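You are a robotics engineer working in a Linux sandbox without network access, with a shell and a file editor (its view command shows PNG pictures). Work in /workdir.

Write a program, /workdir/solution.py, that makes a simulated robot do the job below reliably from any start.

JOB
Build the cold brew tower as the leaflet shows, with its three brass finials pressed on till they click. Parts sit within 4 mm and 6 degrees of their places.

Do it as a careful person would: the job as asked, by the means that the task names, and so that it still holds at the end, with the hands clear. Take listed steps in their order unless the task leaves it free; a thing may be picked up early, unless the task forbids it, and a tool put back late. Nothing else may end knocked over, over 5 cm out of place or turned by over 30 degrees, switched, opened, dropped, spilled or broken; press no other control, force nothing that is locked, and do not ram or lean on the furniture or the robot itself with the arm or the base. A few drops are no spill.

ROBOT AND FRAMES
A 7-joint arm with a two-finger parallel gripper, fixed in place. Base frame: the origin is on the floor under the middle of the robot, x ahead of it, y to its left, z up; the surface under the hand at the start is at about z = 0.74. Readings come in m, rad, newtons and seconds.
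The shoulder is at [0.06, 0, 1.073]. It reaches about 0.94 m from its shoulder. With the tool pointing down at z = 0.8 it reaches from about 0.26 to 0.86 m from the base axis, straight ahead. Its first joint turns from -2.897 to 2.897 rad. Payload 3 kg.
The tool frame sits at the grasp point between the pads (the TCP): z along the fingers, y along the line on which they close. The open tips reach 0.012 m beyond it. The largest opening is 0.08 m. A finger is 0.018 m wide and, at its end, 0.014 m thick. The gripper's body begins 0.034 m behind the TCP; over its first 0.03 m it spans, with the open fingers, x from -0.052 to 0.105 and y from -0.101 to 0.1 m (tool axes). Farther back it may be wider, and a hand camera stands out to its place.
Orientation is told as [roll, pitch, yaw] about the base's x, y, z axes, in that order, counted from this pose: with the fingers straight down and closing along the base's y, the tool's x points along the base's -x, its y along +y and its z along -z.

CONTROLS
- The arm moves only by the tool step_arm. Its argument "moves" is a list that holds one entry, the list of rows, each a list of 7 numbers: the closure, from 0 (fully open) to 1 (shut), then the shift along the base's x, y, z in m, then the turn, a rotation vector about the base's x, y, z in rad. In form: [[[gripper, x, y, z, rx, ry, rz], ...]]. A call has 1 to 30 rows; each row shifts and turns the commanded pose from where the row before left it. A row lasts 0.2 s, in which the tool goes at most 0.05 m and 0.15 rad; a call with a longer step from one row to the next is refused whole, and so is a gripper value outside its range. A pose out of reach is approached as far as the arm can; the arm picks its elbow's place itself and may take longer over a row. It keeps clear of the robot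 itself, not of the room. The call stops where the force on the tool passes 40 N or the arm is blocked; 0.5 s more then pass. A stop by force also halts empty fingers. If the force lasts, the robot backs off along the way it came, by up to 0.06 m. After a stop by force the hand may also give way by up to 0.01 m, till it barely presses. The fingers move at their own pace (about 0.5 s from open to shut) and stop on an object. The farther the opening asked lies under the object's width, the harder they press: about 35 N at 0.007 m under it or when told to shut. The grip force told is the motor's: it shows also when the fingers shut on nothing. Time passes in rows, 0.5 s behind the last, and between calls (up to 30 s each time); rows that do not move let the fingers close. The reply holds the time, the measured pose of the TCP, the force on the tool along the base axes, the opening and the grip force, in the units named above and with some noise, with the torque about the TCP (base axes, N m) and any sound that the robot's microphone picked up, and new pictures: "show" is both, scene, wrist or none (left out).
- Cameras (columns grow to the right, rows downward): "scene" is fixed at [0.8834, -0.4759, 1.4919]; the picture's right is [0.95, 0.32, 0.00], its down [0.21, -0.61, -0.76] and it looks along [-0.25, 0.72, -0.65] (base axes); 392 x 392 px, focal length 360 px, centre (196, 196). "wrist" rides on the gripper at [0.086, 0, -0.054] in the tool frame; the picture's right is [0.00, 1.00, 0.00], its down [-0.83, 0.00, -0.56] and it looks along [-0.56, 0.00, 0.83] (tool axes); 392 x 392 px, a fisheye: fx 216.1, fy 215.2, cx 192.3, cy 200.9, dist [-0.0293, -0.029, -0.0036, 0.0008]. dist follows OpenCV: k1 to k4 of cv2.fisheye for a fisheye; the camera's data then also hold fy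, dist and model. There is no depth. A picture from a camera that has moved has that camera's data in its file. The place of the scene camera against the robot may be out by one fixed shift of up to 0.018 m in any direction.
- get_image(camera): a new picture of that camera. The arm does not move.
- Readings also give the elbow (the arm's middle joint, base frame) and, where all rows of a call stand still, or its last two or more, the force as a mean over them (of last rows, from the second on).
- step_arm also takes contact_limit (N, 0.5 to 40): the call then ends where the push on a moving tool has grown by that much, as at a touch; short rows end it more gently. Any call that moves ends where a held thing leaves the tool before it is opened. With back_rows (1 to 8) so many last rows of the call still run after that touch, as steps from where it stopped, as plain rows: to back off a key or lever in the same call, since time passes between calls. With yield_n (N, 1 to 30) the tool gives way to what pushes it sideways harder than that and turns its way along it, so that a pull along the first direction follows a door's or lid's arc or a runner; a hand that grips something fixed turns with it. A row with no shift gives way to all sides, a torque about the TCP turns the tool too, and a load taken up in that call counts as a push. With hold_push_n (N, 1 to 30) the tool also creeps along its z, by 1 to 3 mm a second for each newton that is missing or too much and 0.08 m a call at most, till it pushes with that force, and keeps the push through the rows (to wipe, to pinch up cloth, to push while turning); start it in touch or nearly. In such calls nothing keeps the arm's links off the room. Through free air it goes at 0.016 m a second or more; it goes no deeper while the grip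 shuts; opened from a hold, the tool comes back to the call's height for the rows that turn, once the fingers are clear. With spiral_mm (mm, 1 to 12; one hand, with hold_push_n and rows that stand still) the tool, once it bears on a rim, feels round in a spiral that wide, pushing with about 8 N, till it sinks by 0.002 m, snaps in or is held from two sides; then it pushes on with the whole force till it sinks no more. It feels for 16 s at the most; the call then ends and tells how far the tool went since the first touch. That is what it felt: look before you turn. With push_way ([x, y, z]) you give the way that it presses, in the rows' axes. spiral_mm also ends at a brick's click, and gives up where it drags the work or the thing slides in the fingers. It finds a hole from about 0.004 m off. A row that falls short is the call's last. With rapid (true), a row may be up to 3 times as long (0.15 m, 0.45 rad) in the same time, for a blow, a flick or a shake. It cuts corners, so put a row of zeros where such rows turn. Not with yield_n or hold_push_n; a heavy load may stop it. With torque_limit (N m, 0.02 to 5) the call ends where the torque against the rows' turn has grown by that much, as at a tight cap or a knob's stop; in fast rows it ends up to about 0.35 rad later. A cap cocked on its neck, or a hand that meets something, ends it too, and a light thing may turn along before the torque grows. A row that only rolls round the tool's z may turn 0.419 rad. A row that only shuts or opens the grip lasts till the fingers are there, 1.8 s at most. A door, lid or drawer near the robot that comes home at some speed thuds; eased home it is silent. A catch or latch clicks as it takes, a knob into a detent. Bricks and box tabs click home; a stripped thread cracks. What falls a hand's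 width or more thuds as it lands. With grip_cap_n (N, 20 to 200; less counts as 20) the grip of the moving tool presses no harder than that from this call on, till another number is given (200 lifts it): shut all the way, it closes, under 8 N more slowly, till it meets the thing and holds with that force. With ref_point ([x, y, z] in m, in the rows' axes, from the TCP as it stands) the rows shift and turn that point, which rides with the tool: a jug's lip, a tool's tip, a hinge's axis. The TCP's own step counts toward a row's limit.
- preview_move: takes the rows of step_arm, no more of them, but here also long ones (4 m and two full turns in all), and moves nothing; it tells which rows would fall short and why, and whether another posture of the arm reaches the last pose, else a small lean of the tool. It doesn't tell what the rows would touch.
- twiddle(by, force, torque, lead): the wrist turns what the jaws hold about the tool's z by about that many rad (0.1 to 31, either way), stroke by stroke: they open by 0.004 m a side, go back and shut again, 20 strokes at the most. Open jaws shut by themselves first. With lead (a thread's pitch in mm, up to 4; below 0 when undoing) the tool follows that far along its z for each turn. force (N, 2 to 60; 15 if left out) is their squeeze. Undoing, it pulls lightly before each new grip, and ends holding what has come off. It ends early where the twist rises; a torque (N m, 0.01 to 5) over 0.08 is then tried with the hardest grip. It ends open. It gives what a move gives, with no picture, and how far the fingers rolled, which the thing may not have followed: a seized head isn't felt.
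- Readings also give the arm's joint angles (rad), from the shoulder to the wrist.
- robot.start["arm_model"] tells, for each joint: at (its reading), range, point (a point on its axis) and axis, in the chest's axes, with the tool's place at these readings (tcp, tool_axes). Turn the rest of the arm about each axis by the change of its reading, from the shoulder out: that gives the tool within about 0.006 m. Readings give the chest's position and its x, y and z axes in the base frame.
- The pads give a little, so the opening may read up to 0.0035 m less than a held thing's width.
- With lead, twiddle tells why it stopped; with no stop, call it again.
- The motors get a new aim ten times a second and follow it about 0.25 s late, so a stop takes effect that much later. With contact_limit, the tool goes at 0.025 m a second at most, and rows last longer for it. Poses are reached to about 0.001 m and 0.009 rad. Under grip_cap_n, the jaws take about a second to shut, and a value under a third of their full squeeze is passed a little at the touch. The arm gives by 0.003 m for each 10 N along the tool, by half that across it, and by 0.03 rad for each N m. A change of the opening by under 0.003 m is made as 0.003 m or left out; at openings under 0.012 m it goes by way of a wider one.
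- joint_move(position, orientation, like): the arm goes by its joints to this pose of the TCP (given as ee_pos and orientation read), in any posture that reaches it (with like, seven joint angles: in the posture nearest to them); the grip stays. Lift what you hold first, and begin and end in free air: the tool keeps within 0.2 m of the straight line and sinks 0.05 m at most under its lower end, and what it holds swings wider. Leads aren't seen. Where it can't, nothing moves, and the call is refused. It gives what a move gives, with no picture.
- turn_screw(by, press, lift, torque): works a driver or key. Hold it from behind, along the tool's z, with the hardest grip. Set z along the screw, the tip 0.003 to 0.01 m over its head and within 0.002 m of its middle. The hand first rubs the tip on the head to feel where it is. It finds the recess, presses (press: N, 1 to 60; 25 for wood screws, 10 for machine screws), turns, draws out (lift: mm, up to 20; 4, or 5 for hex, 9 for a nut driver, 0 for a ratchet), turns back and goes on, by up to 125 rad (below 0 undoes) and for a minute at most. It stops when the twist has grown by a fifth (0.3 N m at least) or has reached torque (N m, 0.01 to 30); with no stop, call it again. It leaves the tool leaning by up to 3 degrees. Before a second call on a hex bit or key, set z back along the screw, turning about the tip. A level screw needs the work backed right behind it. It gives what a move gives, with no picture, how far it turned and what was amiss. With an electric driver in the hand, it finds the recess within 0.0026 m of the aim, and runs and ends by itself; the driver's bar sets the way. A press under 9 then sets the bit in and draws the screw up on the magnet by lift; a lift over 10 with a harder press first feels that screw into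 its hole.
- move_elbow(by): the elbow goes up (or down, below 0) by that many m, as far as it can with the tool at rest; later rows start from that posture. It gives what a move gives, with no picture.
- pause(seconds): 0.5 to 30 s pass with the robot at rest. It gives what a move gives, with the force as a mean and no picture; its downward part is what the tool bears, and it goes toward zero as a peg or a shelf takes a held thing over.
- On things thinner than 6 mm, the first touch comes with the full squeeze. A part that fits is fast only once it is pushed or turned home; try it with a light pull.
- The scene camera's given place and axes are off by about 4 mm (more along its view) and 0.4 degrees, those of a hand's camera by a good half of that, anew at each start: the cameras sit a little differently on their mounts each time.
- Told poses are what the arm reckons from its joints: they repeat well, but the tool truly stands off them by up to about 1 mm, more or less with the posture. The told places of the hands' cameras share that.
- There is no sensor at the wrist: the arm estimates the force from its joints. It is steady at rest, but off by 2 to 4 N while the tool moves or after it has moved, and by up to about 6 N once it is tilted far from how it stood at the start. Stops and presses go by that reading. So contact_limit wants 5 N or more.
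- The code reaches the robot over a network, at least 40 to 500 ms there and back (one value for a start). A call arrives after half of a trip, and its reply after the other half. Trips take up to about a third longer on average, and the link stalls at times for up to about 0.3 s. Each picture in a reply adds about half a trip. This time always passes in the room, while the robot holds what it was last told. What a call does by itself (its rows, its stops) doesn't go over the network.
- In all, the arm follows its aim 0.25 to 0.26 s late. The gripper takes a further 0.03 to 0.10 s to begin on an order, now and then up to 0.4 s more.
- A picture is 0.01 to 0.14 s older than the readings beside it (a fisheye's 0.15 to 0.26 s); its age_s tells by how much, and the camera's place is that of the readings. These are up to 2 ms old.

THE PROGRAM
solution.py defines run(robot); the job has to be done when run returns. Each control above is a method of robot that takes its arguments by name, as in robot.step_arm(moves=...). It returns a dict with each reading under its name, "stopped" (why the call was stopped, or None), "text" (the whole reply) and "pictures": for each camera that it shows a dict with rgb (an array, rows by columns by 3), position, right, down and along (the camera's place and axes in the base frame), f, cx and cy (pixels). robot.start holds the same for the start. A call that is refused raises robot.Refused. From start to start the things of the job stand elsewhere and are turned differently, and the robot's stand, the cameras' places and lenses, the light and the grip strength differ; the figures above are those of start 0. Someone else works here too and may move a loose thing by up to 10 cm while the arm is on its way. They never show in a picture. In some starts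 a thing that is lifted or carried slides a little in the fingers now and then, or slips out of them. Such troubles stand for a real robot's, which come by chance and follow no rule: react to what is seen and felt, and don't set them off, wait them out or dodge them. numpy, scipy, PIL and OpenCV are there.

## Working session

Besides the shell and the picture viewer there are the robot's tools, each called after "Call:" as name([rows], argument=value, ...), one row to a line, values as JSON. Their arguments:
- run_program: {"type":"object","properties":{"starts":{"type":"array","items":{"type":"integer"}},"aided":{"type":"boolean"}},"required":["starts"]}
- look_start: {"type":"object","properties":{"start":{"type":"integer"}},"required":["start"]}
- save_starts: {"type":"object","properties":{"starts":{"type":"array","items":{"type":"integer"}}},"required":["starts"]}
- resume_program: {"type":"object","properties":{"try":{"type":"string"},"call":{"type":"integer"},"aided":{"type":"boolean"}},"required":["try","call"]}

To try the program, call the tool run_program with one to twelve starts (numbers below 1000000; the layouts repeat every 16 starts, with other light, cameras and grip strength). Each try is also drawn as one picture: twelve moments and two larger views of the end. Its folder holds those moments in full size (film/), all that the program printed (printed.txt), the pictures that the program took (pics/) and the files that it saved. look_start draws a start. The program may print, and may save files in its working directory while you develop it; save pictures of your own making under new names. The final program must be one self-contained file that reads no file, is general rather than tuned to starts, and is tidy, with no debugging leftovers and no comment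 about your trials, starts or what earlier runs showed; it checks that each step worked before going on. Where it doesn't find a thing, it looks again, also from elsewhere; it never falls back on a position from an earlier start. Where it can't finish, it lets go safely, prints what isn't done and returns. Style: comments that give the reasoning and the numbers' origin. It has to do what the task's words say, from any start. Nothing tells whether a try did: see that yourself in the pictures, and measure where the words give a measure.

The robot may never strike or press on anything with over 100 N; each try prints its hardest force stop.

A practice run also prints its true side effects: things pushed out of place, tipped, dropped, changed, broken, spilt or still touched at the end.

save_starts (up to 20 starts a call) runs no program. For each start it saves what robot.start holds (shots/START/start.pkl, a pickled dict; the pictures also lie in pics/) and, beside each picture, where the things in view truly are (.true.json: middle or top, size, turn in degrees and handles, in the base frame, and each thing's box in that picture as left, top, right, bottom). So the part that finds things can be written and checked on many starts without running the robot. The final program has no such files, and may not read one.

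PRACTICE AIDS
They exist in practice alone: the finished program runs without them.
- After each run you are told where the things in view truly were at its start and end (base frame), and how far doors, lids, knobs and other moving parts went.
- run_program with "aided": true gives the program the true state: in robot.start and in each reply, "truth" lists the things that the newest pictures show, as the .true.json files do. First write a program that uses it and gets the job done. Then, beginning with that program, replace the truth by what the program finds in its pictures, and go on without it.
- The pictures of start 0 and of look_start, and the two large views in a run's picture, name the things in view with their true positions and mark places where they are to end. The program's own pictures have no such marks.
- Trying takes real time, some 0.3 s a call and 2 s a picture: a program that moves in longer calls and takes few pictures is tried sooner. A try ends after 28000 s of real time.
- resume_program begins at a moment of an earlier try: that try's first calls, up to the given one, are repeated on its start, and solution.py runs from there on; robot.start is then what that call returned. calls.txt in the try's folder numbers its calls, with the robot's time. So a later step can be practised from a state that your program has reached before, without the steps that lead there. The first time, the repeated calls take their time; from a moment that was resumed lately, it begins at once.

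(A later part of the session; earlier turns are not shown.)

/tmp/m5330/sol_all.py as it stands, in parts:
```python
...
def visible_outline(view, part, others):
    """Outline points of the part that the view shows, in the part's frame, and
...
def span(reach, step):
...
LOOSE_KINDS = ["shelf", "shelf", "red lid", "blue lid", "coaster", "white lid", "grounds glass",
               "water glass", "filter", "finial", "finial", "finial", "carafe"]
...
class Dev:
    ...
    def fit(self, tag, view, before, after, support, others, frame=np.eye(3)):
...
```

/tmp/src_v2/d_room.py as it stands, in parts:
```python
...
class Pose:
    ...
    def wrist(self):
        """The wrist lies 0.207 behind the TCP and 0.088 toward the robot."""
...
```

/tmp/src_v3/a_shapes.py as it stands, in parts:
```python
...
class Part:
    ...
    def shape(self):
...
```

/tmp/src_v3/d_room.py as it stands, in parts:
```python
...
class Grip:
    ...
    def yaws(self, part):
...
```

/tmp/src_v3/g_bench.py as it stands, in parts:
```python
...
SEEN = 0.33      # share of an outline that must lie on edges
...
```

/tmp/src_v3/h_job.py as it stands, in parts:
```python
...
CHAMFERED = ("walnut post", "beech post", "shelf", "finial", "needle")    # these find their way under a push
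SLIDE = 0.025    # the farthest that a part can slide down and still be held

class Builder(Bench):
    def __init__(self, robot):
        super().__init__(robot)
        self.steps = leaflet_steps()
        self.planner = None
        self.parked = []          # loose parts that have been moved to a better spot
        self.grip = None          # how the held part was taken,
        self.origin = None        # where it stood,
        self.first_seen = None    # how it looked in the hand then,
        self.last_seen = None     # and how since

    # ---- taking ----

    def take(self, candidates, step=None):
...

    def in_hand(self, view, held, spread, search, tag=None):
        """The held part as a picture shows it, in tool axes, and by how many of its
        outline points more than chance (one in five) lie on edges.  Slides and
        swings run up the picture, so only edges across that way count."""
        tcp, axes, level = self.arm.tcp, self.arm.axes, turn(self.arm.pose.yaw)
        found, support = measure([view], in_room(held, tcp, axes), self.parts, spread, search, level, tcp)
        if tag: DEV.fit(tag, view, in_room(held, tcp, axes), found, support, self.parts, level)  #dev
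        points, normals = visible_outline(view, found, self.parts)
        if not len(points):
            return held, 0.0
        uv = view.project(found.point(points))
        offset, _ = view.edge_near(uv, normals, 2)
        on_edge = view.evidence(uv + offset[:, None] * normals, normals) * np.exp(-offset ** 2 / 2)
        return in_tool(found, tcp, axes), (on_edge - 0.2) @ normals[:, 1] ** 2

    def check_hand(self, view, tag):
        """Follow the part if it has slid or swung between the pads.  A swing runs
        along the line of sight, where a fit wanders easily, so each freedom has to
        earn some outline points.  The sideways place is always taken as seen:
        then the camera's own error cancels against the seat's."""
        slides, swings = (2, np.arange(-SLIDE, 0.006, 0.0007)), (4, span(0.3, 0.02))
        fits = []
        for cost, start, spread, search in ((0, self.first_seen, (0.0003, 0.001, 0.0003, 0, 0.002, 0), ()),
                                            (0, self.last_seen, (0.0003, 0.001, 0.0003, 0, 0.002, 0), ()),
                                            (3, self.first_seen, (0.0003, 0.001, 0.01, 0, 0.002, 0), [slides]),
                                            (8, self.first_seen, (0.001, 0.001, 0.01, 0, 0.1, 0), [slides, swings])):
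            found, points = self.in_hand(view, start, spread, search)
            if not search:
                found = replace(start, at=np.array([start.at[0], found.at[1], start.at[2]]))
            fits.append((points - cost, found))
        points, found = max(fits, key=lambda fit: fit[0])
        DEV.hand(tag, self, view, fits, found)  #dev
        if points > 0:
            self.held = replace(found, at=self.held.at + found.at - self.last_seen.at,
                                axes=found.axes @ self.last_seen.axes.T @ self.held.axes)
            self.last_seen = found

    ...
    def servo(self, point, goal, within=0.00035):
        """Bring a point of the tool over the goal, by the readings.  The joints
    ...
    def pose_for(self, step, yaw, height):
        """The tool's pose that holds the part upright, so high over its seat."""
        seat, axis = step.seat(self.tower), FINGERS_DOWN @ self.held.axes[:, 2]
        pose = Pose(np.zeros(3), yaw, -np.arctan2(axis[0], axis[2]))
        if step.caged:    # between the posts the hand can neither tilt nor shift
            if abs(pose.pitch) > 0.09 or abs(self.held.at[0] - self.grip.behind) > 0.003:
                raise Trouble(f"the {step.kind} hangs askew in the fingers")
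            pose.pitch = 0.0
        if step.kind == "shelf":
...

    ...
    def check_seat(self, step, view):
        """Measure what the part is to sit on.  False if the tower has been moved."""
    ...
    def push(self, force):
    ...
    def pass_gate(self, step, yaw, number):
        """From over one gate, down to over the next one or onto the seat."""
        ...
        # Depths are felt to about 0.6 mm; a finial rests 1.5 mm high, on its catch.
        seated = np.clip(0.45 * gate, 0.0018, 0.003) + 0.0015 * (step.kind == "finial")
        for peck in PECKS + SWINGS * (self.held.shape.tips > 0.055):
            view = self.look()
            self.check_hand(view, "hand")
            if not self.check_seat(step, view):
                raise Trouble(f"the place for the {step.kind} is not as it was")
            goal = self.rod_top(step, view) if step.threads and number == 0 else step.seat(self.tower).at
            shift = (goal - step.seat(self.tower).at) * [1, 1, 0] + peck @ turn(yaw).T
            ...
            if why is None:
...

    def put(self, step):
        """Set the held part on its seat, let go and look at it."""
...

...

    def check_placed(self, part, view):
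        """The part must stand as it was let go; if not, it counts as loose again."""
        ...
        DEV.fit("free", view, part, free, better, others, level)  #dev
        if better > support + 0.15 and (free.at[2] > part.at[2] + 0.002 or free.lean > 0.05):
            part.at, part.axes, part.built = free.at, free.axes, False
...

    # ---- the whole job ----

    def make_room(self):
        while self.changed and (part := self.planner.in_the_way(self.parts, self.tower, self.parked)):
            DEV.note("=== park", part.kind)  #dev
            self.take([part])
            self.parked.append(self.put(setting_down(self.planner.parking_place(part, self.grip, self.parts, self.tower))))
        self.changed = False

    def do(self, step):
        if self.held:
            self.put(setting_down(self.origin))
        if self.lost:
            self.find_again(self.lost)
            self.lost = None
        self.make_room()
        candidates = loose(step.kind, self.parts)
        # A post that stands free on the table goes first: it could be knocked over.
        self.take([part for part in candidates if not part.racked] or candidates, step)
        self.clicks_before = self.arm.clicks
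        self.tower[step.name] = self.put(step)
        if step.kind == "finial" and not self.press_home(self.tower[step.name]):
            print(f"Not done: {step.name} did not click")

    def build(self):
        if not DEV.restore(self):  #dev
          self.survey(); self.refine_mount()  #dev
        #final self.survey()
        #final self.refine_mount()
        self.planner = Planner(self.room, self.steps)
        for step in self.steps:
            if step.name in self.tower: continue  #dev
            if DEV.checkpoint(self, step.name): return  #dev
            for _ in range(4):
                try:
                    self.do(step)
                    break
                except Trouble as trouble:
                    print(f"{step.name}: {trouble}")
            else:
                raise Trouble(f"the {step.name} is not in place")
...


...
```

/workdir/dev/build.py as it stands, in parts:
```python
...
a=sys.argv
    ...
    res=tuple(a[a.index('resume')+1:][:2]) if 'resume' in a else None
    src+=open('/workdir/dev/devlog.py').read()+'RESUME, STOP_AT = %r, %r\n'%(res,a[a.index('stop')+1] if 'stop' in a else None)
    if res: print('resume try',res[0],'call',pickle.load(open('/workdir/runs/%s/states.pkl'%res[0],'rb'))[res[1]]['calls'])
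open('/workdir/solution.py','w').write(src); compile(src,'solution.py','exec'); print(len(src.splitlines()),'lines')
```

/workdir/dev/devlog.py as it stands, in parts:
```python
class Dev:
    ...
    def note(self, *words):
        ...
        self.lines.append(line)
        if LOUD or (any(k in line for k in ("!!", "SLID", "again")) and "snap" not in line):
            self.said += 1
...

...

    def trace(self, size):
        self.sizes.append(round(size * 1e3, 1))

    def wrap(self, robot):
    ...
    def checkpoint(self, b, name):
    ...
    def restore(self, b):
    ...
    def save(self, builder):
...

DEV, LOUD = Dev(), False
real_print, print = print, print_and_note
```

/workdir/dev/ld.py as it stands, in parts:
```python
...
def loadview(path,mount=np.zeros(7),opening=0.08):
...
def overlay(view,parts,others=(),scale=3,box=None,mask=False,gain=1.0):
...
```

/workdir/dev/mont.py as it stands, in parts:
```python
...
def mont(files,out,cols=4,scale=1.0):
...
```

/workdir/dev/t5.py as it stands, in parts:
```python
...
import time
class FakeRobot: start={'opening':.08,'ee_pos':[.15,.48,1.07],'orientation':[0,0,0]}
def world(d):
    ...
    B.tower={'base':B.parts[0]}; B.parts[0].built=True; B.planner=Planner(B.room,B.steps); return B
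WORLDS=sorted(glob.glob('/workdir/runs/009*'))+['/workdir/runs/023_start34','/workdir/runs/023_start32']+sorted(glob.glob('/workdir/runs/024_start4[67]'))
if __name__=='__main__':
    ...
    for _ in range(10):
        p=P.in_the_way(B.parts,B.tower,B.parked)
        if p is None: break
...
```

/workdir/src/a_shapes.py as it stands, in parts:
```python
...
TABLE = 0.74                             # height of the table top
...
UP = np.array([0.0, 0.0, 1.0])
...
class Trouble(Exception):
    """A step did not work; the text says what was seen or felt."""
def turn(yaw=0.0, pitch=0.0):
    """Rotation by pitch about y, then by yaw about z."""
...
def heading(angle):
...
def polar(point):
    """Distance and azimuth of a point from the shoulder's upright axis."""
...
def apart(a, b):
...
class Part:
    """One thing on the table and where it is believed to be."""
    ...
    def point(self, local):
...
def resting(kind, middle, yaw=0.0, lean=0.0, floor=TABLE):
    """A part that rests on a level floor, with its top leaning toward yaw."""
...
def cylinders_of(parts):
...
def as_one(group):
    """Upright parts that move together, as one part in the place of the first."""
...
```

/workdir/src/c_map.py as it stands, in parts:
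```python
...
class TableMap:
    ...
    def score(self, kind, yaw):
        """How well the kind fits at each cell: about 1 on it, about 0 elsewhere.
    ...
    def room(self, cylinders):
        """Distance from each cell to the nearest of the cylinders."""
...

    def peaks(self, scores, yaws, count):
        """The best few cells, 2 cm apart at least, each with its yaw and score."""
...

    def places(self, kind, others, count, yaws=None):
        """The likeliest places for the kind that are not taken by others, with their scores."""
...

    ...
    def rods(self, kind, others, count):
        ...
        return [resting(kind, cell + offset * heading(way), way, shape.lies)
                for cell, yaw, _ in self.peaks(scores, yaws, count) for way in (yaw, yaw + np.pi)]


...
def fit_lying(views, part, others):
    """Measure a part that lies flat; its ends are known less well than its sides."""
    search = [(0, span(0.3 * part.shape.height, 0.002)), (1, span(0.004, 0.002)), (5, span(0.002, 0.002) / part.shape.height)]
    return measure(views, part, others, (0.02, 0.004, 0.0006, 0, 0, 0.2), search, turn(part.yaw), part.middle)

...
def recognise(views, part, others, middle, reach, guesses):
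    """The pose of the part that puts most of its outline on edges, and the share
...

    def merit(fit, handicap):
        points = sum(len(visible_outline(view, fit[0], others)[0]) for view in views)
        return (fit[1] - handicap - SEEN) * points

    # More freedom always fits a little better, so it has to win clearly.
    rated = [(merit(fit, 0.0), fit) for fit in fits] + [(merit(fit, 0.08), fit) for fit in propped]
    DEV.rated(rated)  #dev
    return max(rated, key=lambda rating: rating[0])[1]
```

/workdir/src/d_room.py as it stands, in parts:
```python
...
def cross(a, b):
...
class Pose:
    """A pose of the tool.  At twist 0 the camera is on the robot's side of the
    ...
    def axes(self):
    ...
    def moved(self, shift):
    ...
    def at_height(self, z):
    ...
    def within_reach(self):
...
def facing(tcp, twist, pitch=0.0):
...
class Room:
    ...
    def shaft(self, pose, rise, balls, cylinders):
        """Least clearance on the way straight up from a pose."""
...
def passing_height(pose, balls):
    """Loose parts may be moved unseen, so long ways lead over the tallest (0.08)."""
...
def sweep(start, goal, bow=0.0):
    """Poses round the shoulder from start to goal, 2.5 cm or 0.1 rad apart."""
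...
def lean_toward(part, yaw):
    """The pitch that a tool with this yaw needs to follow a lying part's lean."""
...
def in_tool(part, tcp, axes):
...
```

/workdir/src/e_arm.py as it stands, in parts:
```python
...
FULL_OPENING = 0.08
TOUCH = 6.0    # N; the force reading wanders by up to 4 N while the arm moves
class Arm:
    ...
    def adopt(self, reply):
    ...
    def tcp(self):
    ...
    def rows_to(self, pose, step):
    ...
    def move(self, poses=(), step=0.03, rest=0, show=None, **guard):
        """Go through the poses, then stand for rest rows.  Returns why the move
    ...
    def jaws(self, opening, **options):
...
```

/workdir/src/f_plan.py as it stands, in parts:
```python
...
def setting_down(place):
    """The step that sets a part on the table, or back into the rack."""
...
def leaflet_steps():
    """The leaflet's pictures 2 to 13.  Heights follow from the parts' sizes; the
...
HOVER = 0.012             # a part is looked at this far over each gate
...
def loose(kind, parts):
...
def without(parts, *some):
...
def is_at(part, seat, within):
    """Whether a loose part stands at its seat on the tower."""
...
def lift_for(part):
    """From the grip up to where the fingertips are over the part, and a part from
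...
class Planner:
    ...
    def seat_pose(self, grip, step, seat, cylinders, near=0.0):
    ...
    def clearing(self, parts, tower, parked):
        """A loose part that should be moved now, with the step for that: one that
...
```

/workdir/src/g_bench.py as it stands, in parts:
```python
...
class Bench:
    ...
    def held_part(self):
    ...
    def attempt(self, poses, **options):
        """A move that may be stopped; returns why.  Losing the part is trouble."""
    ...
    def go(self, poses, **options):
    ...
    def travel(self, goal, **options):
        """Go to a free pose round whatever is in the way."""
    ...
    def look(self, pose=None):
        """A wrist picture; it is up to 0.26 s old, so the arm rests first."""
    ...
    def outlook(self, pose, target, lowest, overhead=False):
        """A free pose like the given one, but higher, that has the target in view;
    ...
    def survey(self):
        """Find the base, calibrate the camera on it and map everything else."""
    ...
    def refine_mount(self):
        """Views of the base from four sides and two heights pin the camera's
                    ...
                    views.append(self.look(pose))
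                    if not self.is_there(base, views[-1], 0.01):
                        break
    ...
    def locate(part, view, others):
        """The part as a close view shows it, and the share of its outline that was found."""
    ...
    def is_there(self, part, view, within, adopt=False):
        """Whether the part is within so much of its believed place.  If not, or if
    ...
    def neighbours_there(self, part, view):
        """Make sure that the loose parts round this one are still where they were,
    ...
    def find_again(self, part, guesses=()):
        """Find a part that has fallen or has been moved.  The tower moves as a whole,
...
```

```bash
cd /workdir && python3 - <<'E'
def sub(old,new):
    global s
    assert s.count(old)==1,(s.count(old),old)
    s=s.replace(old,new)
def between(a,b,new):
    global s
    i=s.index(a); j=s.index(b,i) if b else len(s)
    s=s[:i]+new+s[j:]
p='/workdir/src/g_bench.py'; s=open(p).read()
sub("self.is_there(base, views[-1], 0.01)","self.is_there(base, views[-1], 0.004)")
open(p,'w').write(s)

p='/workdir/src/h_job.py'; s=open(p).read()
between('SLIDE = 0.025','    def in_hand(','''

def slide_of(part):
    """How much lower a held part may hang: it can slide till it leaves the
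    fingers, and a flat one can swing between them."""
    return max(part.shape.overlap, 0.025)


class Builder(Bench):
    def __init__(self, robot):
        super().__init__(robot)
        self.steps = leaflet_steps()
        self.planner = None
        self.grip = None          # how the held part was taken,
        self.first_seen = None    # how it looked in the hand then,
        self.last_seen = None     # and how since

    # ---- taking ----

    def approach(self, part, grip, pose, rise):
        """Measure the part from above and bring the open jaws over it.  There it gets
        a second look, as it may have been moved meanwhile.  Returns the pose for
        the grip, or None if things do not stand as they did for the plan."""
        self.arm.closure, yaw = 1 - grip.opening / FULL_OPENING, part.yaw
        slender = part.shape.height > 0.1 and not part.lying    # its sides are seen best from the slant
        view = self.look(self.outlook(pose, part.point([0, 0, grip.hold]), pose.tcp[2] + rise, not slender) or pose.moved(rise * UP))
        if not (self.is_there(part, view, 0.005, adopt=True) and self.neighbours_there(part, view)):
            return None
        pose = grip.pose(part, pose.yaw + wrap(part.yaw - yaw))
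        view = self.look(pose.moved(rise * UP))
        return pose if self.is_there(part, view, 0.003) and self.neighbours_there(part, view) else None

    def take(self, candidates, step):
        """Grip one of the candidates in a way that suits the step, and lift it."""
        for _ in range(5):
            seat = step.seat(self.tower)
            plan = self.planner.plan(candidates, self.parts, step, seat)
            if plan is None:
                self.changed = True
                raise Trouble(f"no room for a grip on the {step.kind}")
            part, grip, pose = plan
            DEV.note("plan", part.kind, "r %.2f twist %.2f pitch %.2f lower %.2f" % (polar(part.at)[0], pose.twist, grip.pitch, grip.lower))  #dev
            rise = lift_for(part) + step.gates[0] * is_at(part, seat, 0.03)
            if pose := self.approach(part, grip, pose, rise):
                break
        else:
            raise Trouble(f"the {step.kind} was never where it was looked for")
        above = pose.moved(rise * UP)
        if np.linalg.norm(self.arm.tcp - above.tcp) > 0.002:
            self.travel(above)
        self.way_out = above.tcp[2]
        why = self.attempt([pose], step=0.005, contact_limit=TOUCH)
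        if why is None:
            self.servo(np.zeros(3), pose.tcp, 0.001)
        if why or np.linalg.norm(self.arm.tcp - pose.tcp) > 0.002:
            raise Trouble(f"the fingers did not get down round the {part.kind}")
        self.arm.jaws(0.0, show="wrist")
        DEV.note("gripped", part.kind, self.arm.opening, self.arm.reply["finger_force"])  #dev
        if abs(self.arm.opening - part.shape.width + 0.0008) > 0.0025:    # the pads give by 0.8 mm
            opening = self.arm.opening
            self.arm.jaws(grip.opening)
            raise Trouble(f"the jaws closed to {opening:.4f} on the {part.kind}")
        self.parts.remove(part)
        self.grip, self.haunts = grip, [part, replace(seat, built=False)]
        self.held = in_tool(part, self.arm.tcp, self.arm.axes)
        self.first_seen, _ = self.in_hand(self.view(), self.held, (0.001, 0.001, 0.0007, 0, 0.005, 0), (), "ref")
        self.held, self.first_seen = centred(self.held), centred(self.first_seen)
        self.last_seen = self.first_seen
        self.go([above], step=0.006)

''')
sub('''        slides, swings = (2, np.arange(-SLIDE, 0.006, 0.0007)), (4, span(0.3, 0.02))
''','''        slides, swings = (2, np.arange(-slide_of(self.held), 0.006, 0.0007)), (4, span(0.3, 0.02))
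''')
sub('''        pose = Pose(np.zeros(3), yaw, -np.arctan2(axis[0], axis[2]))
''','''        pose = Pose(np.zeros(3), yaw, lean_toward(seat, yaw) - np.arctan2(axis[0], axis[2]))
''')
sub('''"""The tool's pose that holds the part upright, so high over its seat."""''','''"""The tool's pose that holds the part as it is to rest, so high over its seat."""''')
sub('''        seated = np.clip(0.45 * gate, 0.0018, 0.003) + 0.0015 * (step.kind == "finial")
''','''        seated = np.clip(0.6 * gate, 0.0024, 0.003) + 0.0015 * (step.kind == "finial")
''')
sub('''            if not self.check_seat(step, view):
''','''            if not self.check_seat(step, view):
                self.missing.append((self.tower["base"], []))
''')
between('    def put(self, step)','    def check_placed','''    def carry(self, goal):
        """Take the held part to a pose.  It stays low until it is near there, so that
        it cannot fall far."""
        start, balls, cylinders = self.arm.pose, self.balls(), cylinders_of(self.parts)
        low = max(start.tcp[2], passing_height(start, balls), passing_height(goal, balls))
        for pose in sweep(start, goal)[::-1] if goal.tcp[2] > low + 0.05 else ():
            pose = replace(pose, pitch=goal.pitch).at_height(low)
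            if (apart(pose.tcp, goal.tcp) > 0.16 and apart(pose.tcp, start.tcp) > 0.08
                    and self.room.shaft(pose, goal.tcp[2] - low, balls, cylinders) > 0.025):
                self.travel(pose)
                break
        self.travel(goal)

    def put(self, step):
        """Set the held part on its seat, let go and look at it."""
        _, pose = self.planner.seat_pose(self.grip, step, step.seat(self.tower), cylinders_of(self.parts),
                                         self.arm.pose.twist if step.place else 0.0)
        if pose is None:
            raise Trouble(f"no room for the hand at the {step.kind}'s place")
        # The part may have slid down on the way, so the last stretch is guarded.
        hover, slide = self.pose_for(step, pose.yaw, step.gates[0] + HOVER), slide_of(self.held)
        DEV.drop(self, step)  #dev
        self.carry(hover.moved(slide * UP).within_reach())
        self.way_out = hover.tcp[2] + slide
        self.attempt([hover], step=0.005, contact_limit=TOUCH)
        for number in range(len(step.gates)):
            self.pass_gate(step, pose.yaw, number)
        part = step.seat(self.tower)
        part = replace(part, at=np.r_[self.held_part().at[:2], part.at[2]])
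        clear = self.arm.pose.moved(max(lift_for(part) + 0.013, step.caged * (step.gates[0] + HOVER)) * UP)
        self.held, self.way_out = None, clear.tcp[2]
        self.parts.append(part)
        self.arm.jaws(self.grip.opening)
        self.rise(clear)
        self.way_out = None
        self.check_placed(part, self.look())
        return part

    def press_home(self, finial, clicks):
        """Press on the dome with the shut fingertips until there is one more than so
        many clicks; in a grip it would slide first.  True if that was heard."""
        over = Pose(finial.at + (finial.shape.height + 0.0127 + 0.003) * UP, self.arm.pose.yaw)
        self.arm.closure = 1.0
        self.travel(over.moved(0.01 * UP), rest=2)
        self.way_out = over.tcp[2] + 0.02
        self.go([over], step=0.005, contact_limit=TOUCH)
        self.servo(np.zeros(3), over.tcp, 0.001)
        for force in (15, 22, 30, 30):
            if self.arm.clicks == clicks:
                self.push(force)
                DEV.note("pressed", force, (self.arm.tcp - over.tcp) * 1e3, self.arm.reply["ft_force"], self.arm.clicks)  #dev
        self.rise(over.at_height(self.way_out))
        return self.arm.clicks > clicks

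''')
between('''        if better > support + 0.15''','    # ---- the whole job','''        if better > support + 0.15 and (free.at[2] > part.at[2] + 0.002 or abs(free.lean - part.lean) > 0.05):
            part.at, part.axes, part.built = free.at, free.axes, False
            raise Trouble(f"the {part.kind} does not sit flat")
        if support < SEEN / 2:
            self.parts.remove(part)
            self.missing.append((replace(part, built=False, racked=False), [replace(part, built=False)]))
            raise Trouble(f"the {part.kind} is not where it was let go")
        part.at, part.axes = np.r_[seated.at[:2], part.at[2]], turn(seated.yaw, part.lean)

''')
between('    # ---- the whole job',None,'''    # ---- the whole job ----

    def put_back(self):
        if self.held:
            self.put(setting_down(self.haunts[0]))

    def make_room(self):
        """Move the loose parts that could not be taken at their turn."""
        for _ in LOOSE_KINDS:
            if not (self.changed and (clearing := self.planner.clearing(self.parts, self.tower, self.parked))):
                break
            part, step = clearing
            DEV.note("=== park", part.kind, step.place.middle, step.place.lean)  #dev
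            self.take([part], step)
            part = self.put(step)
            self.parked += [] if part.lying else [part]
        self.changed = False

    def do(self, step):
        """One step of the leaflet, from whatever state an earlier trouble has left."""
        self.put_back()
        while self.missing:
            self.find_again(*self.missing[0])
            self.missing.pop(0)
        if step.name not in self.tower:
            self.make_room()
            self.take(loose(step.kind, self.parts), step)
            self.clicks_before = self.arm.clicks
            self.tower[step.name] = self.put(step)
        if step.kind == "finial" and not self.press_home(self.tower[step.name], self.clicks_before):
            self.undone.append(f"{step.name} did not click")

    def build(self):
        if not DEV.restore(self):  #dev
          self.survey(); self.refine_mount()  #dev
        #final self.survey()
        #final self.refine_mount()
        self.planner = Planner(self.room, self.steps)
        for step in self.steps:
            if step.name in self.tower: continue  #dev
            if DEV.checkpoint(self, step.name): return  #dev
            for _ in range(6):
                try:
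                    self.do(step)
                    break
                except Trouble as trouble:
                    print(f"{step.name}: {trouble}")
            else:
                raise Trouble(f"the {step.name} is not in place")

    def let_go(self):
        """Free the hand: put the part back, or else lower it until it touches."""
        try:
            self.put_back()
        except Trouble:
            if self.held:
                self.attempt([self.arm.pose.moved((TABLE - self.held_part().lowest - 0.005) * UP)], step=0.005, contact_limit=TOUCH)
                self.held, self.way_out = None, self.arm.tcp[2] + 0.08
                self.arm.jaws(self.grip.opening)

    def stand_back(self):
        """Withdraw the hand, with a last look at the whole tower."""
        tower = as_one(list(self.tower.values()))
        pose = facing(tower.at - 0.12 * heading(polar(tower.at)[1]), 0.0)
        view = self.look(self.outlook(pose, tower.middle, tower.at[2] + tower.shape.height + 0.06))
        if self.locate(tower, view, without(self.parts, *self.tower.values()))[1] < SEEN:
            self.undone.append("the tower does not look as it was built")


def centred(held):
    """Once a part is free, the jaws centre it and square it to the pads."""
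    axis = held.axes[:, 2] * [1, 0, 1]
    squared = Rotation.from_rotvec(np.cross(held.axes[:, 2], axis)).as_matrix() @ held.axes
    return replace(held, at=held.at * [1, 0, 1], axes=squared)


def run(robot):
    robot = DEV.wrap(robot)  #dev
    builder = Builder(robot)
    for phase in (builder.build, builder.let_go, builder.stand_back):
        try:
            phase()
        except Trouble as trouble:
            builder.undone.append(str(trouble))
        except Exception:  #dev
            DEV.save(builder); raise  #dev
        if builder.room is None:
            break
    left = [step.name for step in builder.steps if step.name not in builder.tower]
    if left:
        builder.undone.append("still to be placed: " + ", ".join(left))
    print("Not done: " + "; ".join(builder.undone) if builder.undone else "The tower is built.")
    DEV.save(builder)  #dev
''')
sub('''        self.last_seen = None     # and how since
''','''        self.last_seen = None     # and how since
        self.clicks_before = 0    # clicks heard before the latest part went to its seat
        self.undone = []          # what went wrong for good
''')
open(p,'w').write(s)

p='/workdir/dev/devlog.py'; s=open(p).read()
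sub('''    def trace(self''','''    def rated(self, rated):
        best = sorted(rated, key=lambda r: -r[0])[:4]
        self.note("  rated", *["%.0f/%.2f(%.3f %.3f %.3f y%.2f l%.2f)" % (m, f[1], *f[0].middle, f[0].yaw, f[0].lean) for m, f in best])

    def drop(self, b, step):
        """Practice: let the part go while moving, to try the recovery."""
        if step.place or not DROPS.get(step.name):
            return
        height, way = DROPS[step.name].pop(0)
        start = b.arm.pose
        up = start.at_height(max(start.tcp[2], start.tcp[2] + TABLE + height - b.held_part().lowest))
        b.go([up])
        if way:
            goal = up.moved(way * (b.tower["base"].at - up.tcp) * [1, 1, 0] / apart(b.tower["base"].at, up.tcp))
            rows = np.array(b.arm.rows_to(goal, 0.03))
            rows[-2:, 0] = 1 - (b.held.shape.width + 0.012) / FULL_OPENING
            b.arm.adopt(b.arm.robot.step_arm(moves=[rows.tolist()]))
        else:
            b.arm.jaws(b.held.shape.width + 0.012)
        self.note("  !! DROP", step.name, b.held_part().at, b.arm.reply.get("heard"))
        b.arm.move([b.arm.pose.moved(0.05 * UP)])
        b.arm.jaws(0.0)
        b.go([], rest=1)

    def trace(self''')
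s=s.replace("DEV, LOUD = Dev(), False","DEV, LOUD, DROPS = Dev(), False, {}")
s=s.replace('''("!!", "SLID", "again"))''','''("!!", "SLID", "again close"))''')
open(p,'w').write(s)
p='/workdir/dev/build.py'; s=open(p).read()
sub('''    if res: print(''','''    if 'drops' in a: src+='DROPS = %s\\n'%a[a.index('drops')+1]
    if res: print(''')
open(p,'w').write(s)
p='/workdir/dev/t5.py'; s=open(p).read()
between("        p=P.in_the_way","    t1=time",'''        c=P.clearing(B.parts,B.tower,B.parked)
        if c is None: break
        p,st=c; spot=st.place; _,g,pose=P.plan([p],B.parts,st,spot); out.append('PARK %s r%.2f p%.0f ->r%.2f'%(p.kind,polar(p.at)[0],np.degrees(g.pitch),polar(spot.at)[0])); B.parts.remove(p); B.parts.append(spot); B.parked.append(spot)
''')
s=s.replace("class FakeRobot: start","class FakeRobot: Refused=KeyError; start")
s=s.replace("['/workdir/runs/023_start34','/workdir/runs/023_start32']+sorted(glob.glob('/workdir/runs/024_start4[67]'))","sorted(glob.glob('/workdir/runs/02[456]_start*'))+['/workdir/runs/023_start34','/workdir/runs/023_start32','/workdir/runs/023_start33','/workdir/runs/023_start35']").replace("sorted(glob.glob('/workdir/runs/009*'))+","")
open(p,'w').write(s)
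E
grep -n "standing(" src/*.py | grep -v fit_standing; python3 -m pyflakes --version 2>/dev/null; (python3 dev/t5.py 0 9 > /tmp/a.txt 2>&1 &) ; python3 dev/t5.py 9 18; sleep 20; cat /tmp/a.txt
```

```text
9 t 10 2 PARK blue lid r0.84 p-26 ->r0.59; water glass r0.84 p-18 t0.0 c63
10 t 9 2 PARK blue lid r0.74 p0 ->r0.66; walnut post 3 r0.84 p-18 t0.0 c24
11 t 14 2 PARK carafe r0.89 p-42 ->r0.44; PARK blue lid r0.79 p0 ->r0.67; PARK water glass r0.73 p0 ->r0.51; PARK finial r0.41 p0 ->r0.52; PARK finial r0.61 p0 ->r0.64; PARK finial r0.54 p0 ->r0.56; upper shelf r0.87 p18 t2.6 c4
12 t 6 3 walnut post 2 r0.83 p-18 t0.5 c14; walnut post 3 r0.85 p-18 t0.0 c30
13 t 6 3 finial 3 r0.66 p18 t0.2 c15
2 t 18 2 PARK finial r0.52 p0 ->r0.71; PARK water glass r0.85 p-26 ->r0.73; PARK blue lid r0.71 p0 ->r0.69; walnut post 2 r0.84 p-18 t0.3 c14; walnut post 3 r0.86 p-26 t0.0 c22
0 t 11 2 PARK filter r0.88 p-34 ->r0.72; PARK blue lid r0.82 p-18 ->r0.64
1 t 22 3 PARK finial r0.68 p0 ->r0.62; PARK water glass r0.77 p0 ->r0.56; PARK blue lid r0.68 p0 ->r0.73
3 t 5 2 
14 t 10 3 PARK water glass r0.74 p0 ->r0.73; finial 3 r0.44 p-18 t0.0 c16
15 t 14 2 PARK finial r0.45 p0 ->r0.44; PARK blue lid r0.69 p0 ->r0.66; walnut post 3 r0.87 p-26 t-0.3 c15
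4 t 5 3 walnut post 3 r0.83 p-18 t0.0 c22; white lid r0.40 p0 t3.3 c6; water glass r0.81 p-18 t-0.9 c13; needle r0.85 p-18 t0.0 c56
7 t 10 2 PARK white lid r0.58 p0 ->r0.52; PARK finial r0.69 p0 ->r0.68; walnut post 2 r0.83 p-18 t0.3 c14; walnut post 3 r0.86 p-26 t0.0 c23
14 t 9 3 PARK water glass r0.74 p0 ->r0.73; finial 3 r0.66 p18 t-0.2 c15
15 t 12 3 PARK blue lid r0.68 p0 ->r0.58; walnut post 3 r0.86 p-26 t-0.3 c15
5 t 16 3 PARK finial r0.69 p26 ->r0.73; PARK water glass r0.69 p0 ->r0.55; blue lid r0.66 p18 t-0.7 c13
6 t 5 2 PARK coaster r0.74 p0 ->r0.63; walnut post 3 r0.85 p-18 t0.0 c15
8 t 9 2 PARK water glass r0.74 p0 ->r0.59
```

```bash
cd /workdir
cat > dev/t12.py <<'E'
from ld import *
import time
from t5 import world
d='/workdir/runs/025_start62'; B=world(d); mount=pickle.load(open(d+'/log.pkl','rb'))[0]
F=sorted(glob.glob(d+'/pics/*wrist.png'))
_,log=pickle.load(open(d+'/log.pkl','rb'))
e=[e for e in log if e[0]=='fit'][-1]; others=[Part(*o) for o in e[7]]
V=[loadview(f,mount,.029) for f in F[-2:]]
S.DEV.note=lambda *a: print(*a)
part=resting('walnut post',np.array([.527,.46,0]))
for vs in (V[:1],V):
    t=time.time(); found,sup=recognise(vs,part,others,part.at,.22,[part]); print(found.middle*1e3,found.yaw,found.lean,sup,time.time()-t)
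mont([overlay(v,[found],others,scale=2,gain=1.3) for v in V],'/tmp/f.png',2)
B.parts=others+[found]; B.tower={'base':[p for p in others if p.kind=='base'][0]}; B.tower['base'].built=True
for p in others: p.racked=bool(not p.built and p.at[2]>TABLE+.003)
st=B.steps[0]; t=time.time(); pl=B.planner.plan([found],B.parts,st,st.seat(B.tower)); print(pl and (pl[1],pl[2],pl[2].twist),time.time()-t)
t=time.time(); c=B.planner.clearing(B.parts,B.tower,[]); print(c and (c[0].kind,c[1].place.middle,c[1].place.lean),time.time()-t)
E
cd dev && python3 t12.py
```

```text
  rated 58/0.62(0.432 0.515 0.750 y2.92 l1.57) 58/0.62(0.432 0.515 0.750 y2.92 l1.57) 41/0.53(0.431 0.515 0.749 y-0.22 l1.57) 41/0.53(0.442 0.513 0.749 y-0.23 l1.57)
[431.738 515.167 749.542] 2.9164926338330797 1.5707963267948966 0.6188536070067527 0.9043517112731934
  rated -0/0.33(0.431 0.512 0.749 y2.84 l1.57) -7/0.39(0.430 0.513 0.757 y2.85 l1.77) -8/0.31(0.433 0.520 0.749 y2.85 l1.57) -14/0.30(0.426 0.515 0.749 y-0.27 l1.57)
[430.588 512.121 749.493] 2.84241801687676 1.5707963267948966 0.32990920523071104 4.268268823623657
None 0.06835365295410156
None 5.387277126312256
```

View /tmp/f.png

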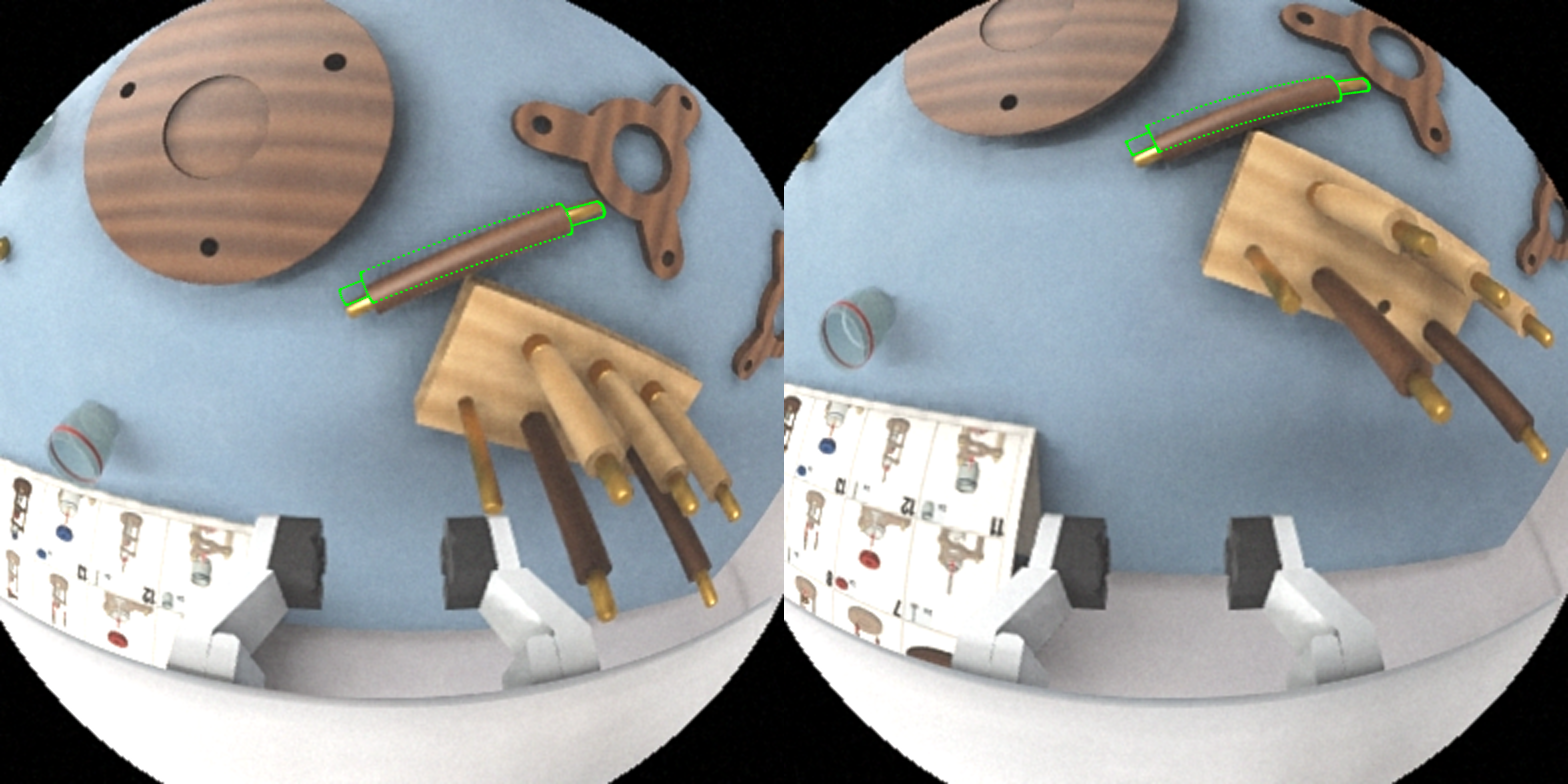

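```bash
cd /workdir && cat > dev/ed.py <<'E'
class F:
    def __init__(s,name): s.p=name if '/' in name else __import__('glob').glob('/workdir/src/%s_*.py'%name)[0]; s.s=open(s.p).read()
    def sub(s,old,new):
        assert s.s.count(old)==1,(s.s.count(old),old); s.s=s.s.replace(old,new); s.w()
    def between(s,a,b,new):
        i=s.s.index(a); j=s.s.index(b,i) if b else len(s.s); s.s=s.s[:i]+new+s.s[j:]; s.w()
    def w(s): open(s.p,'w').write(s.s)
E
cd dev && python3 - <<'E'
from ed import F
f=F('c')
f.between('    def peaks(self','    def places(','''    def peaks(self, scores, yaws, count, length=0.0):
        """The best few distinct places for a thing so long, each with its yaw and score."""
        best, found = np.max(scores, 0), []
        for _ in range(count):
            cell = np.unravel_index(best.argmax(), best.shape)
            yaw = yaws[np.argmax([score[cell] for score in scores])]
            found.append((self.cells[cell], yaw, best[cell]))
            axis = self.cells[cell] + span(length / 2, 0.005)[:, None] * heading(yaw)
            best[self.room([(x, y, 0.012, 0, 0) for x, y, _ in axis]) < 0] = -np.inf
        return found

''')
f.sub("self.peaks(scores, yaws, count) for way","self.peaks(scores, yaws, count, shape.height) for way")
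f.sub('''(0, span(0.3 * part.shape.height, 0.002)), (1, span(0.004, 0.002)), (5, span(0.002, 0.002) / part.shape.height)]''','''(0, span(0.25 * part.shape.height, 0.0025)), (1, span(0.006, 0.002)), (5, span(0.015, 0.003) / part.shape.height)]''')
E
python3 t12.py
```

```text
  rated 58/0.62(0.432 0.515 0.750 y2.92 l1.57) 41/0.53(0.442 0.513 0.749 y-0.23 l1.57) 19/0.85(0.475 0.674 0.821 y-0.00 l0.00) 7/0.50(0.371 0.633 0.749 y2.13 l1.57)
[431.738 515.167 749.542] 2.9164926338330797 1.5707963267948966 0.6188536070067527 1.0118591785430908
  rated 101/0.58(0.432 0.515 0.749 y2.92 l1.57) 101/0.58(0.432 0.515 0.749 y2.92 l1.57) 65/0.48(0.441 0.513 0.749 y-0.23 l1.57) 65/0.48(0.441 0.513 0.749 y-0.23 l1.57)
[431.595 515.447 749.191] 2.9167790103868256 1.5707963267948966 0.5781609742681212 4.420022487640381
(Grip(kind='walnut post', pitch=np.float64(-0.7853981633974483), arm=0.0, behind=0.0, lower=np.float64(0.0)), Pose(tcp=array([0.381, 0.527, 0.756]), yaw=np.float64(2.9167790103868256), pitch=np.float64(0.7853981633974483)), np.float64(1.8923764708845536)) 0.06525111198425293
('walnut post', array([0.045, 0.687, 0.749]), np.float64(1.5707963267948966)) 0.3166475296020508
```

```bash
cd /workdir/dev && python3 - <<'E'
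from ed import F
f=F('c')
f.sub('''    def merit(fit, handicap):
        points = sum(len(visible_outline(view, fit[0], others)[0]) for view in views)
        return (fit[1] - handicap - SEEN) * points

    # More freedom always fits a little better, so it has to win clearly.
    rated = [(merit(fit, 0.0), fit) for fit in fits] + [(merit(fit, 0.08), fit) for fit in propped]
    DEV.rated(rated)  #dev
    return max(rated, key=lambda rating: rating[0])[1]
''','''    # A known part may have lent its edges; then the two would be in one place.
    x, y, r, bottom, top = cylinders_of(other for other in others if other.shape.clear == shape.clear).T
    rated = [(0.0, (part, 0.0))]
    # More freedom always fits a little better, so it has to win clearly.
    for handicap, (found, support) in [(0.0, fit) for fit in fits] + [(0.08, fit) for fit in propped]:
        middle = found.middle
        if not ((np.hypot(x - middle[0], y - middle[1]) < 0.8 * r) & (bottom < middle[2]) & (middle[2] < top)).any():
            points = sum(len(visible_outline(view, found, others)[0]) for view in views)
            rated.append(((support - handicap - SEEN) * points, (found, support)))
    DEV.rated(rated)  #dev
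    return max(rated, key=lambda rating: rating[0])[1]
''')
E
python3 t12.py | head -2; cd .. && python3 dev/build.py drops '{"walnut post 1":[(0.15,0.12)],"coaster":[(0.15,0.1)],"carafe":[(0.10,0.1)],"filter":[(0.12,0.1)],"beech post 1":[(0.15,0.12)],"finial 1":[(0.15,0.1)],"needle":[(0.12,0.1)]}'
```

```text
  rated 58/0.62(0.432 0.515 0.750 y2.92 l1.57) 41/0.53(0.442 0.513 0.749 y-0.23 l1.57) 19/0.85(0.475 0.674 0.821 y-0.00 l0.00) 0/0.00(0.527 0.460 0.821 y0.00 l0.00)
[431.738 515.167 749.542] 2.9164926338330797 1.5707963267948966 0.6188536070067527 0.9181873798370361
2199 lines
```

Call:
run_program(starts=[44])

```text
start 44: the program ran to its end; ended at 918 s after 236 calls; force stops 0; side effects: tower carafe broken; picture: runs/027_start44/film.png
truly, at the start (base frame, m): round tower base middle [0.524, 0.312, 0.753], turned -48.0 degrees; long walnut post middle [0.498, 0.722, 0.829], turned -50.0 degrees; short beech post middle [0.476, 0.671, 0.825], turned -50.0 degrees; long walnut post middle [0.531, 0.684, 0.829], turned -50.0 degrees; short beech post middle [0.508, 0.633, 0.825], turned -50.0 degrees; long walnut post middle [0.563, 0.646, 0.829], turned -50.0 degrees; short beech post middle [0.54, 0.594, 0.825], turned -50.0 degrees; three-armed shelf middle [0.423, 0.53, 0.746], turned 147.0 degrees; three-armed shelf middle [0.245, 0.454, 0.746], turned -145.0 degrees; cork coaster middle [0.438, 0.118, 0.748], turned -53.0 degrees; straight glass carafe middle [0.578, 0.15, 0.776], turned -52.0 degrees; white drip lid middle [0.37, 0.24, 0.748], turned 165.0 degrees; short grounds glass middle [0.725, -0.139, 0.768], turned 60.0 degrees; stemmed steel filter middle [0.698, 0.246, 0.78], turned 72.0 degrees; red shower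 lid middle [0.738, 0.006, 0.748], turned 63.0 degrees; tall water glass middle [0.558, 0.0, 0.777], turned 48.0 degrees
truly, at the end (base frame, m): round tower base middle [0.524, 0.312, 0.753], turned -48.0 degrees; long walnut post middle [0.538, 0.246, 0.831], turned -94.0 degrees; short beech post middle [0.476, 0.671, 0.825], turned -50.0 degrees; long walnut post middle [0.46, 0.333, 0.831], turned -95.0 degrees; short beech post middle [0.508, 0.633, 0.825], turned -50.0 degrees; long walnut post middle [0.575, 0.357, 0.831], turned -29.0 degrees; short beech post middle [0.54, 0.594, 0.825], turned -50.0 degrees; three-armed shelf middle [0.423, 0.53, 0.746], turned 147.0 degrees; three-armed shelf middle [0.245, 0.454, 0.746], turned -145.0 degrees; cork coaster middle [0.525, 0.312, 0.77], turned -24.0 degrees; straight glass carafe middle [1.776, -14.037, -59.991], turned 173.0 degrees; white drip lid middle [0.37, 0.24, 0.748], turned 165.0 degrees; short grounds glass middle [0.725, -0.139, 0.768], turned 60.0 degrees; stemmed steel filter middle [0.698, 0.246, 0.78], turned 72.0 degrees; red shower lid middle [0.738, 0.006, 0.748], turned 63.0 degrees; tall water glass middle [0.558, 0.0, 0.777], turned 48.0 degrees
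  144   !! DROP walnut post 1 [0.549 0.528 0.889] None
walnut post 1: the walnut post slipped out of the fingers
  164 again close walnut post [0.523 0.485 0.749] lean 1.57 yaw -1.61 sup 0.47
  209 SLID walnut post hand [-2.313  0.482 -1.628] [-3, -3, 6, 7]
  339   !! DROP coaster [0.479 0.21  0.89 ] thud
coaster: the coaster slipped out of the fingers
  353 again close coaster [0.461 0.186 0.748] lean 0.00 yaw -0.00 sup 0.87
  422   !! DROP carafe [0.546 0.244 0.84 ] None
  426   !! None {'heard': 'crash'} [ 0.42  0.18  0.05  2.22 -0.01  0.75  0.55]
carafe: the carafe slipped out of the fingers
  538 again close carafe [0.546 0.245 0.922] lean 0.00 yaw -0.00 sup 0.00
carafe: the carafe is nowhere to be seen
carafe: no room for a grip on the carafe
carafe: no room for a grip on the carafe
carafe: no room for a grip on the carafe
carafe: no room for a grip on the carafe
Not done: the carafe is not in place; still to be placed: carafe, white lid, lower shelf, grounds glass, filter, red lid, beech post 1, beech post 2, beech post 3, upper shelf, finial 1, finial 2, finial 3, water glass, needle, blue lid
built 5 clicks 0
```

```bash
cd /workdir && sed -n '/DROP walnut/,/walnut post 2/p' runs/027_start44/notes.txt | cut -c1-230; sed -n '/DROP carafe/,$p' runs/027_start44/notes.txt | grep -v rated | cut -c1-150 | awk 'NR<6 || NR>18'; cd dev; cat >> t12.py <<'E'
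print([(o.kind,np.round(o.at,3)) for o in others if o.shape.height>.1])
E
python3 t12.py | tail -1
```

```text
  144   !! DROP walnut post 1 [0.549 0.528 0.889] None
PRINT walnut post 1: the walnut post slipped out of the fingers
  156   rated 15/0.41(0.523 0.495 0.749 y1.53 l1.57) 13/0.40(0.523 0.485 0.749 y-1.61 l1.57) 1/0.38(0.564 0.647 0.829 y-0.00 l0.00) 0/0.00(0.550 0.527 0.821 y0.00 l0.00)
  156 again walnut post [0.523 0.495 0.749] lean 1.57 sup 0.41
  160 elbow 0.0261 0.0014 [ 0.009 -0.012 -0.01   0.006  0.007  0.001 -0.009] [-0.02   0.025  0.2  ] None
  164   rated 46/0.45(0.523 0.485 0.749 y-1.61 l1.57) 46/0.46(0.523 0.495 0.749 y1.53 l1.57) 46/0.46(0.523 0.495 0.749 y1.53 l1.57) 21/0.46(0.523 0.485 0.749 y-1.61 l1.60)
  164   locate walnut post   sup 0.47 d [ 0.2  0.1 -0.1] [ 0. -0. -2.]
  164 again close walnut post [0.523 0.485 0.749] lean 1.57 yaw -1.61 sup 0.47
  164 plan walnut post r 0.73 twist 0.77 pitch 1.48 lower 0.00
  178 elbow 0.0375 0.0021 [-0.012 -0.018  0.014 -0.009 -0.011  0.008  0.008] [0.263 0.195 0.221] None
  182   locate walnut post   sup 0.49 d [-0.4 -0.6 -0.1] [-0. -0.  6.]
  182   locate shelf         sup 0.80 d [ 0.3 -0.1  0.6] [ 0.  0. 12.]
  182   locate finial        sup 0.70 d [ 0.   1.5 -0. ] [0. 0. 0.]
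  186   locate walnut post   sup 0.50 d [-0.4  0.9  0.1] [0. 0. 3.]
  186   locate shelf         sup 0.80 d [-0.   0.4  0.5] [ 0.  0. 13.]
  191 gripped walnut post 0.0178 26.7 servo 0.5
  191   ref    walnut post   sup 0.39 d [ 0.3 -0.   1.1] [-0. -3.  0.]
  209   hand   walnut post   sup 0.00 d [ 1.8  0.5 -2.1] [-0. -5.  0.] pts [-3, -3, 6, 7]
  209 SLID walnut post hand [-2.313  0.482 -1.628] [-3, -3, 6, 7]
  214 miss [-0.214 -0.083 18.474] servo 0.5 0.5 0.2
  218 down stopped in row 15: [ 0.471 -0.058 -1.325] [0.8, 6.3, 0.5]
  219   touch  walnut post   sup 0.00 d [ 0.  -0.2 -0. ] [0. 0. 0.] pts [0, 12, 6, 5]
  226   placed walnut post   sup 0.49 d [ 0.9 -0.2 -0.2] [1. 1. 0.]
  226   free   walnut post   sup 0.49 d [ 0.   0.2 -0.8] [ 5.  7. -0.]
  226 === walnut post 2 (call 69)
  422   !! DROP carafe [0.546 0.244 0.84 ] None
  426   !! None {'heard': 'crash'} [ 0.42  0.18  0.05  2.22 -0.01  0.75  0.55]
PRINT carafe: the carafe slipped out of the fingers
  433 again carafe [0.546 0.245 0.922] lean 0.00 sup 0.00
  439 again carafe [0.546 0.245 0.922] lean 0.00 sup 0.00
  552 again carafe [0.546 0.243 0.922] lean 0.00 sup 0.89
  568 again carafe [0.812 0.533 0.825] lean 1.24 sup 0.51
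  577   locate carafe        sup 0.28 d [-5.4 -0.1 -0.1] [-0. -0. 75.]
  577 again close carafe [0.812 0.533 0.825] lean 1.24 yaw -1.43 sup 0.28
  591 again carafe [0.546 0.245 0.922] lean 0.00 sup 0.00
  603 again carafe [-0.047  0.403  0.752] lean 1.12 sup 0.67
  614   locate carafe        sup 0.00 d [0. 0. 0.] [0. 0. 0.]
  614 again close carafe [0.546 0.245 0.922] lean 0.00 yaw -0.00 sup 0.00
  634 elbow 0.0332 0.0009 [ 0.004 -0.019 -0.003  0.002 -0.     0.001  0.001] [0.3 0.3 0.4] None
  637 again carafe [0.546 0.245 0.922] lean 0.00 sup 0.00
  647 again carafe [0.546 0.245 0.922] lean 0.00 sup 0.00
PRINT carafe: the carafe is nowhere to be seen
  661 again carafe [0.546 0.245 0.922] lean 0.00 sup 0.00
  664 elbow 0.026 0.001 [-0.004 -0.014  0.003  0.002  0.     0.004 -0.002] [-0.143  0.129  0.5  ] None
  667 again carafe [0.546 0.245 0.922] lean 0.00 sup 0.00
  679 again carafe [0.546 0.245 0.922] lean 0.00 sup 0.00
  692 again carafe [0.546 0.245 0.922] lean 0.00 sup 0.00
  702 again carafe [0.546 0.245 0.922] lean 0.00 sup 0.00
  715 again carafe [0.546 0.245 0.922] lean 0.00 sup 0.00
  727 again carafe [0.546 0.245 0.922] lean 0.00 sup 0.00
  736 again carafe [0.546 0.245 0.922] lean 0.00 sup 0.00
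  747 again carafe [0.54  0.237 0.922] lean 0.00 sup 0.78
  759   locate carafe        sup 0.35 d [-0.1  1.  -0. ] [ -0.   0. -14.]
  759 again close carafe [0.521 0.299 0.78 ] lean 2.26 yaw 1.57 sup 0.35
  771 again carafe [0.546 0.245 0.922] lean 0.00 sup 0.00
  786 again carafe [0.812 0.533 0.824] lean 1.24 sup 0.42
  797   locate carafe        sup 0.37 d [-5.6 -1.2 -0.1] [-0.  0. 69.]
  797 again close carafe [0.81  0.533 0.825] lean 1.24 yaw -1.44 sup 0.37
  811 again carafe [0.546 0.245 0.922] lean 0.00 sup 0.00
  823 again carafe [-0.041  0.404  0.759] lean 1.10 sup 0.57
  833   locate carafe        sup 0.00 d [0. 0. 0.] [0. 0. 0.]
  833 again close carafe [0.546 0.245 0.922] lean 0.00 yaw -0.00 sup 0.00
  855 elbow 0.0402 0.0033 [ 0.021 -0.032 -0.024  0.01   0.017  0.004 -0.007] [-0.252 -0.042  0.   ] None
  858 again carafe [0.546 0.245 0.922] lean 0.00 sup 0.00
  868 again carafe [0.745 0.004 0.767] lean 2.66 sup 0.47
  879 elbow 0.036 0.0023 [-0.01  -0.014  0.01  -0.011 -0.005  0.01   0.003] [ 0.325 -0.663 -0.1  ] None
  883   locate carafe        sup 0.44 d [0.5 1.2 0. ] [ 0. -0.  7.]
  883 again close carafe [0.745 0.004 0.767] lean 2.66 yaw 2.76 sup 0.44
PRINT carafe: no room for a grip on the carafe
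PRINT carafe: no room for a grip on the carafe
PRINT carafe: no room for a grip on the carafe
PRINT carafe: no room for a grip on the carafe
  918   locate base          sup 0.55 d [-0.5  0.1  0.1] [ 0. -0. 11.]
PRINT Not done: the carafe is not in place; still to be placed: carafe, white lid, lower shelf, grounds glass, filter, red lid, beech post 1, beech po
[('walnut post', array([0.463, 0.625, 0.748])), ('walnut post', array([0.409, 0.709, 0.748])), ('beech post', array([0.434, 0.577, 0.764])), ('beech post', array([0.407, 0.619, 0.764])), ('beech post', array([0.38 , 0.661, 0.764])), ('needle', array([0.49 , 0.583, 0.746]))]
```

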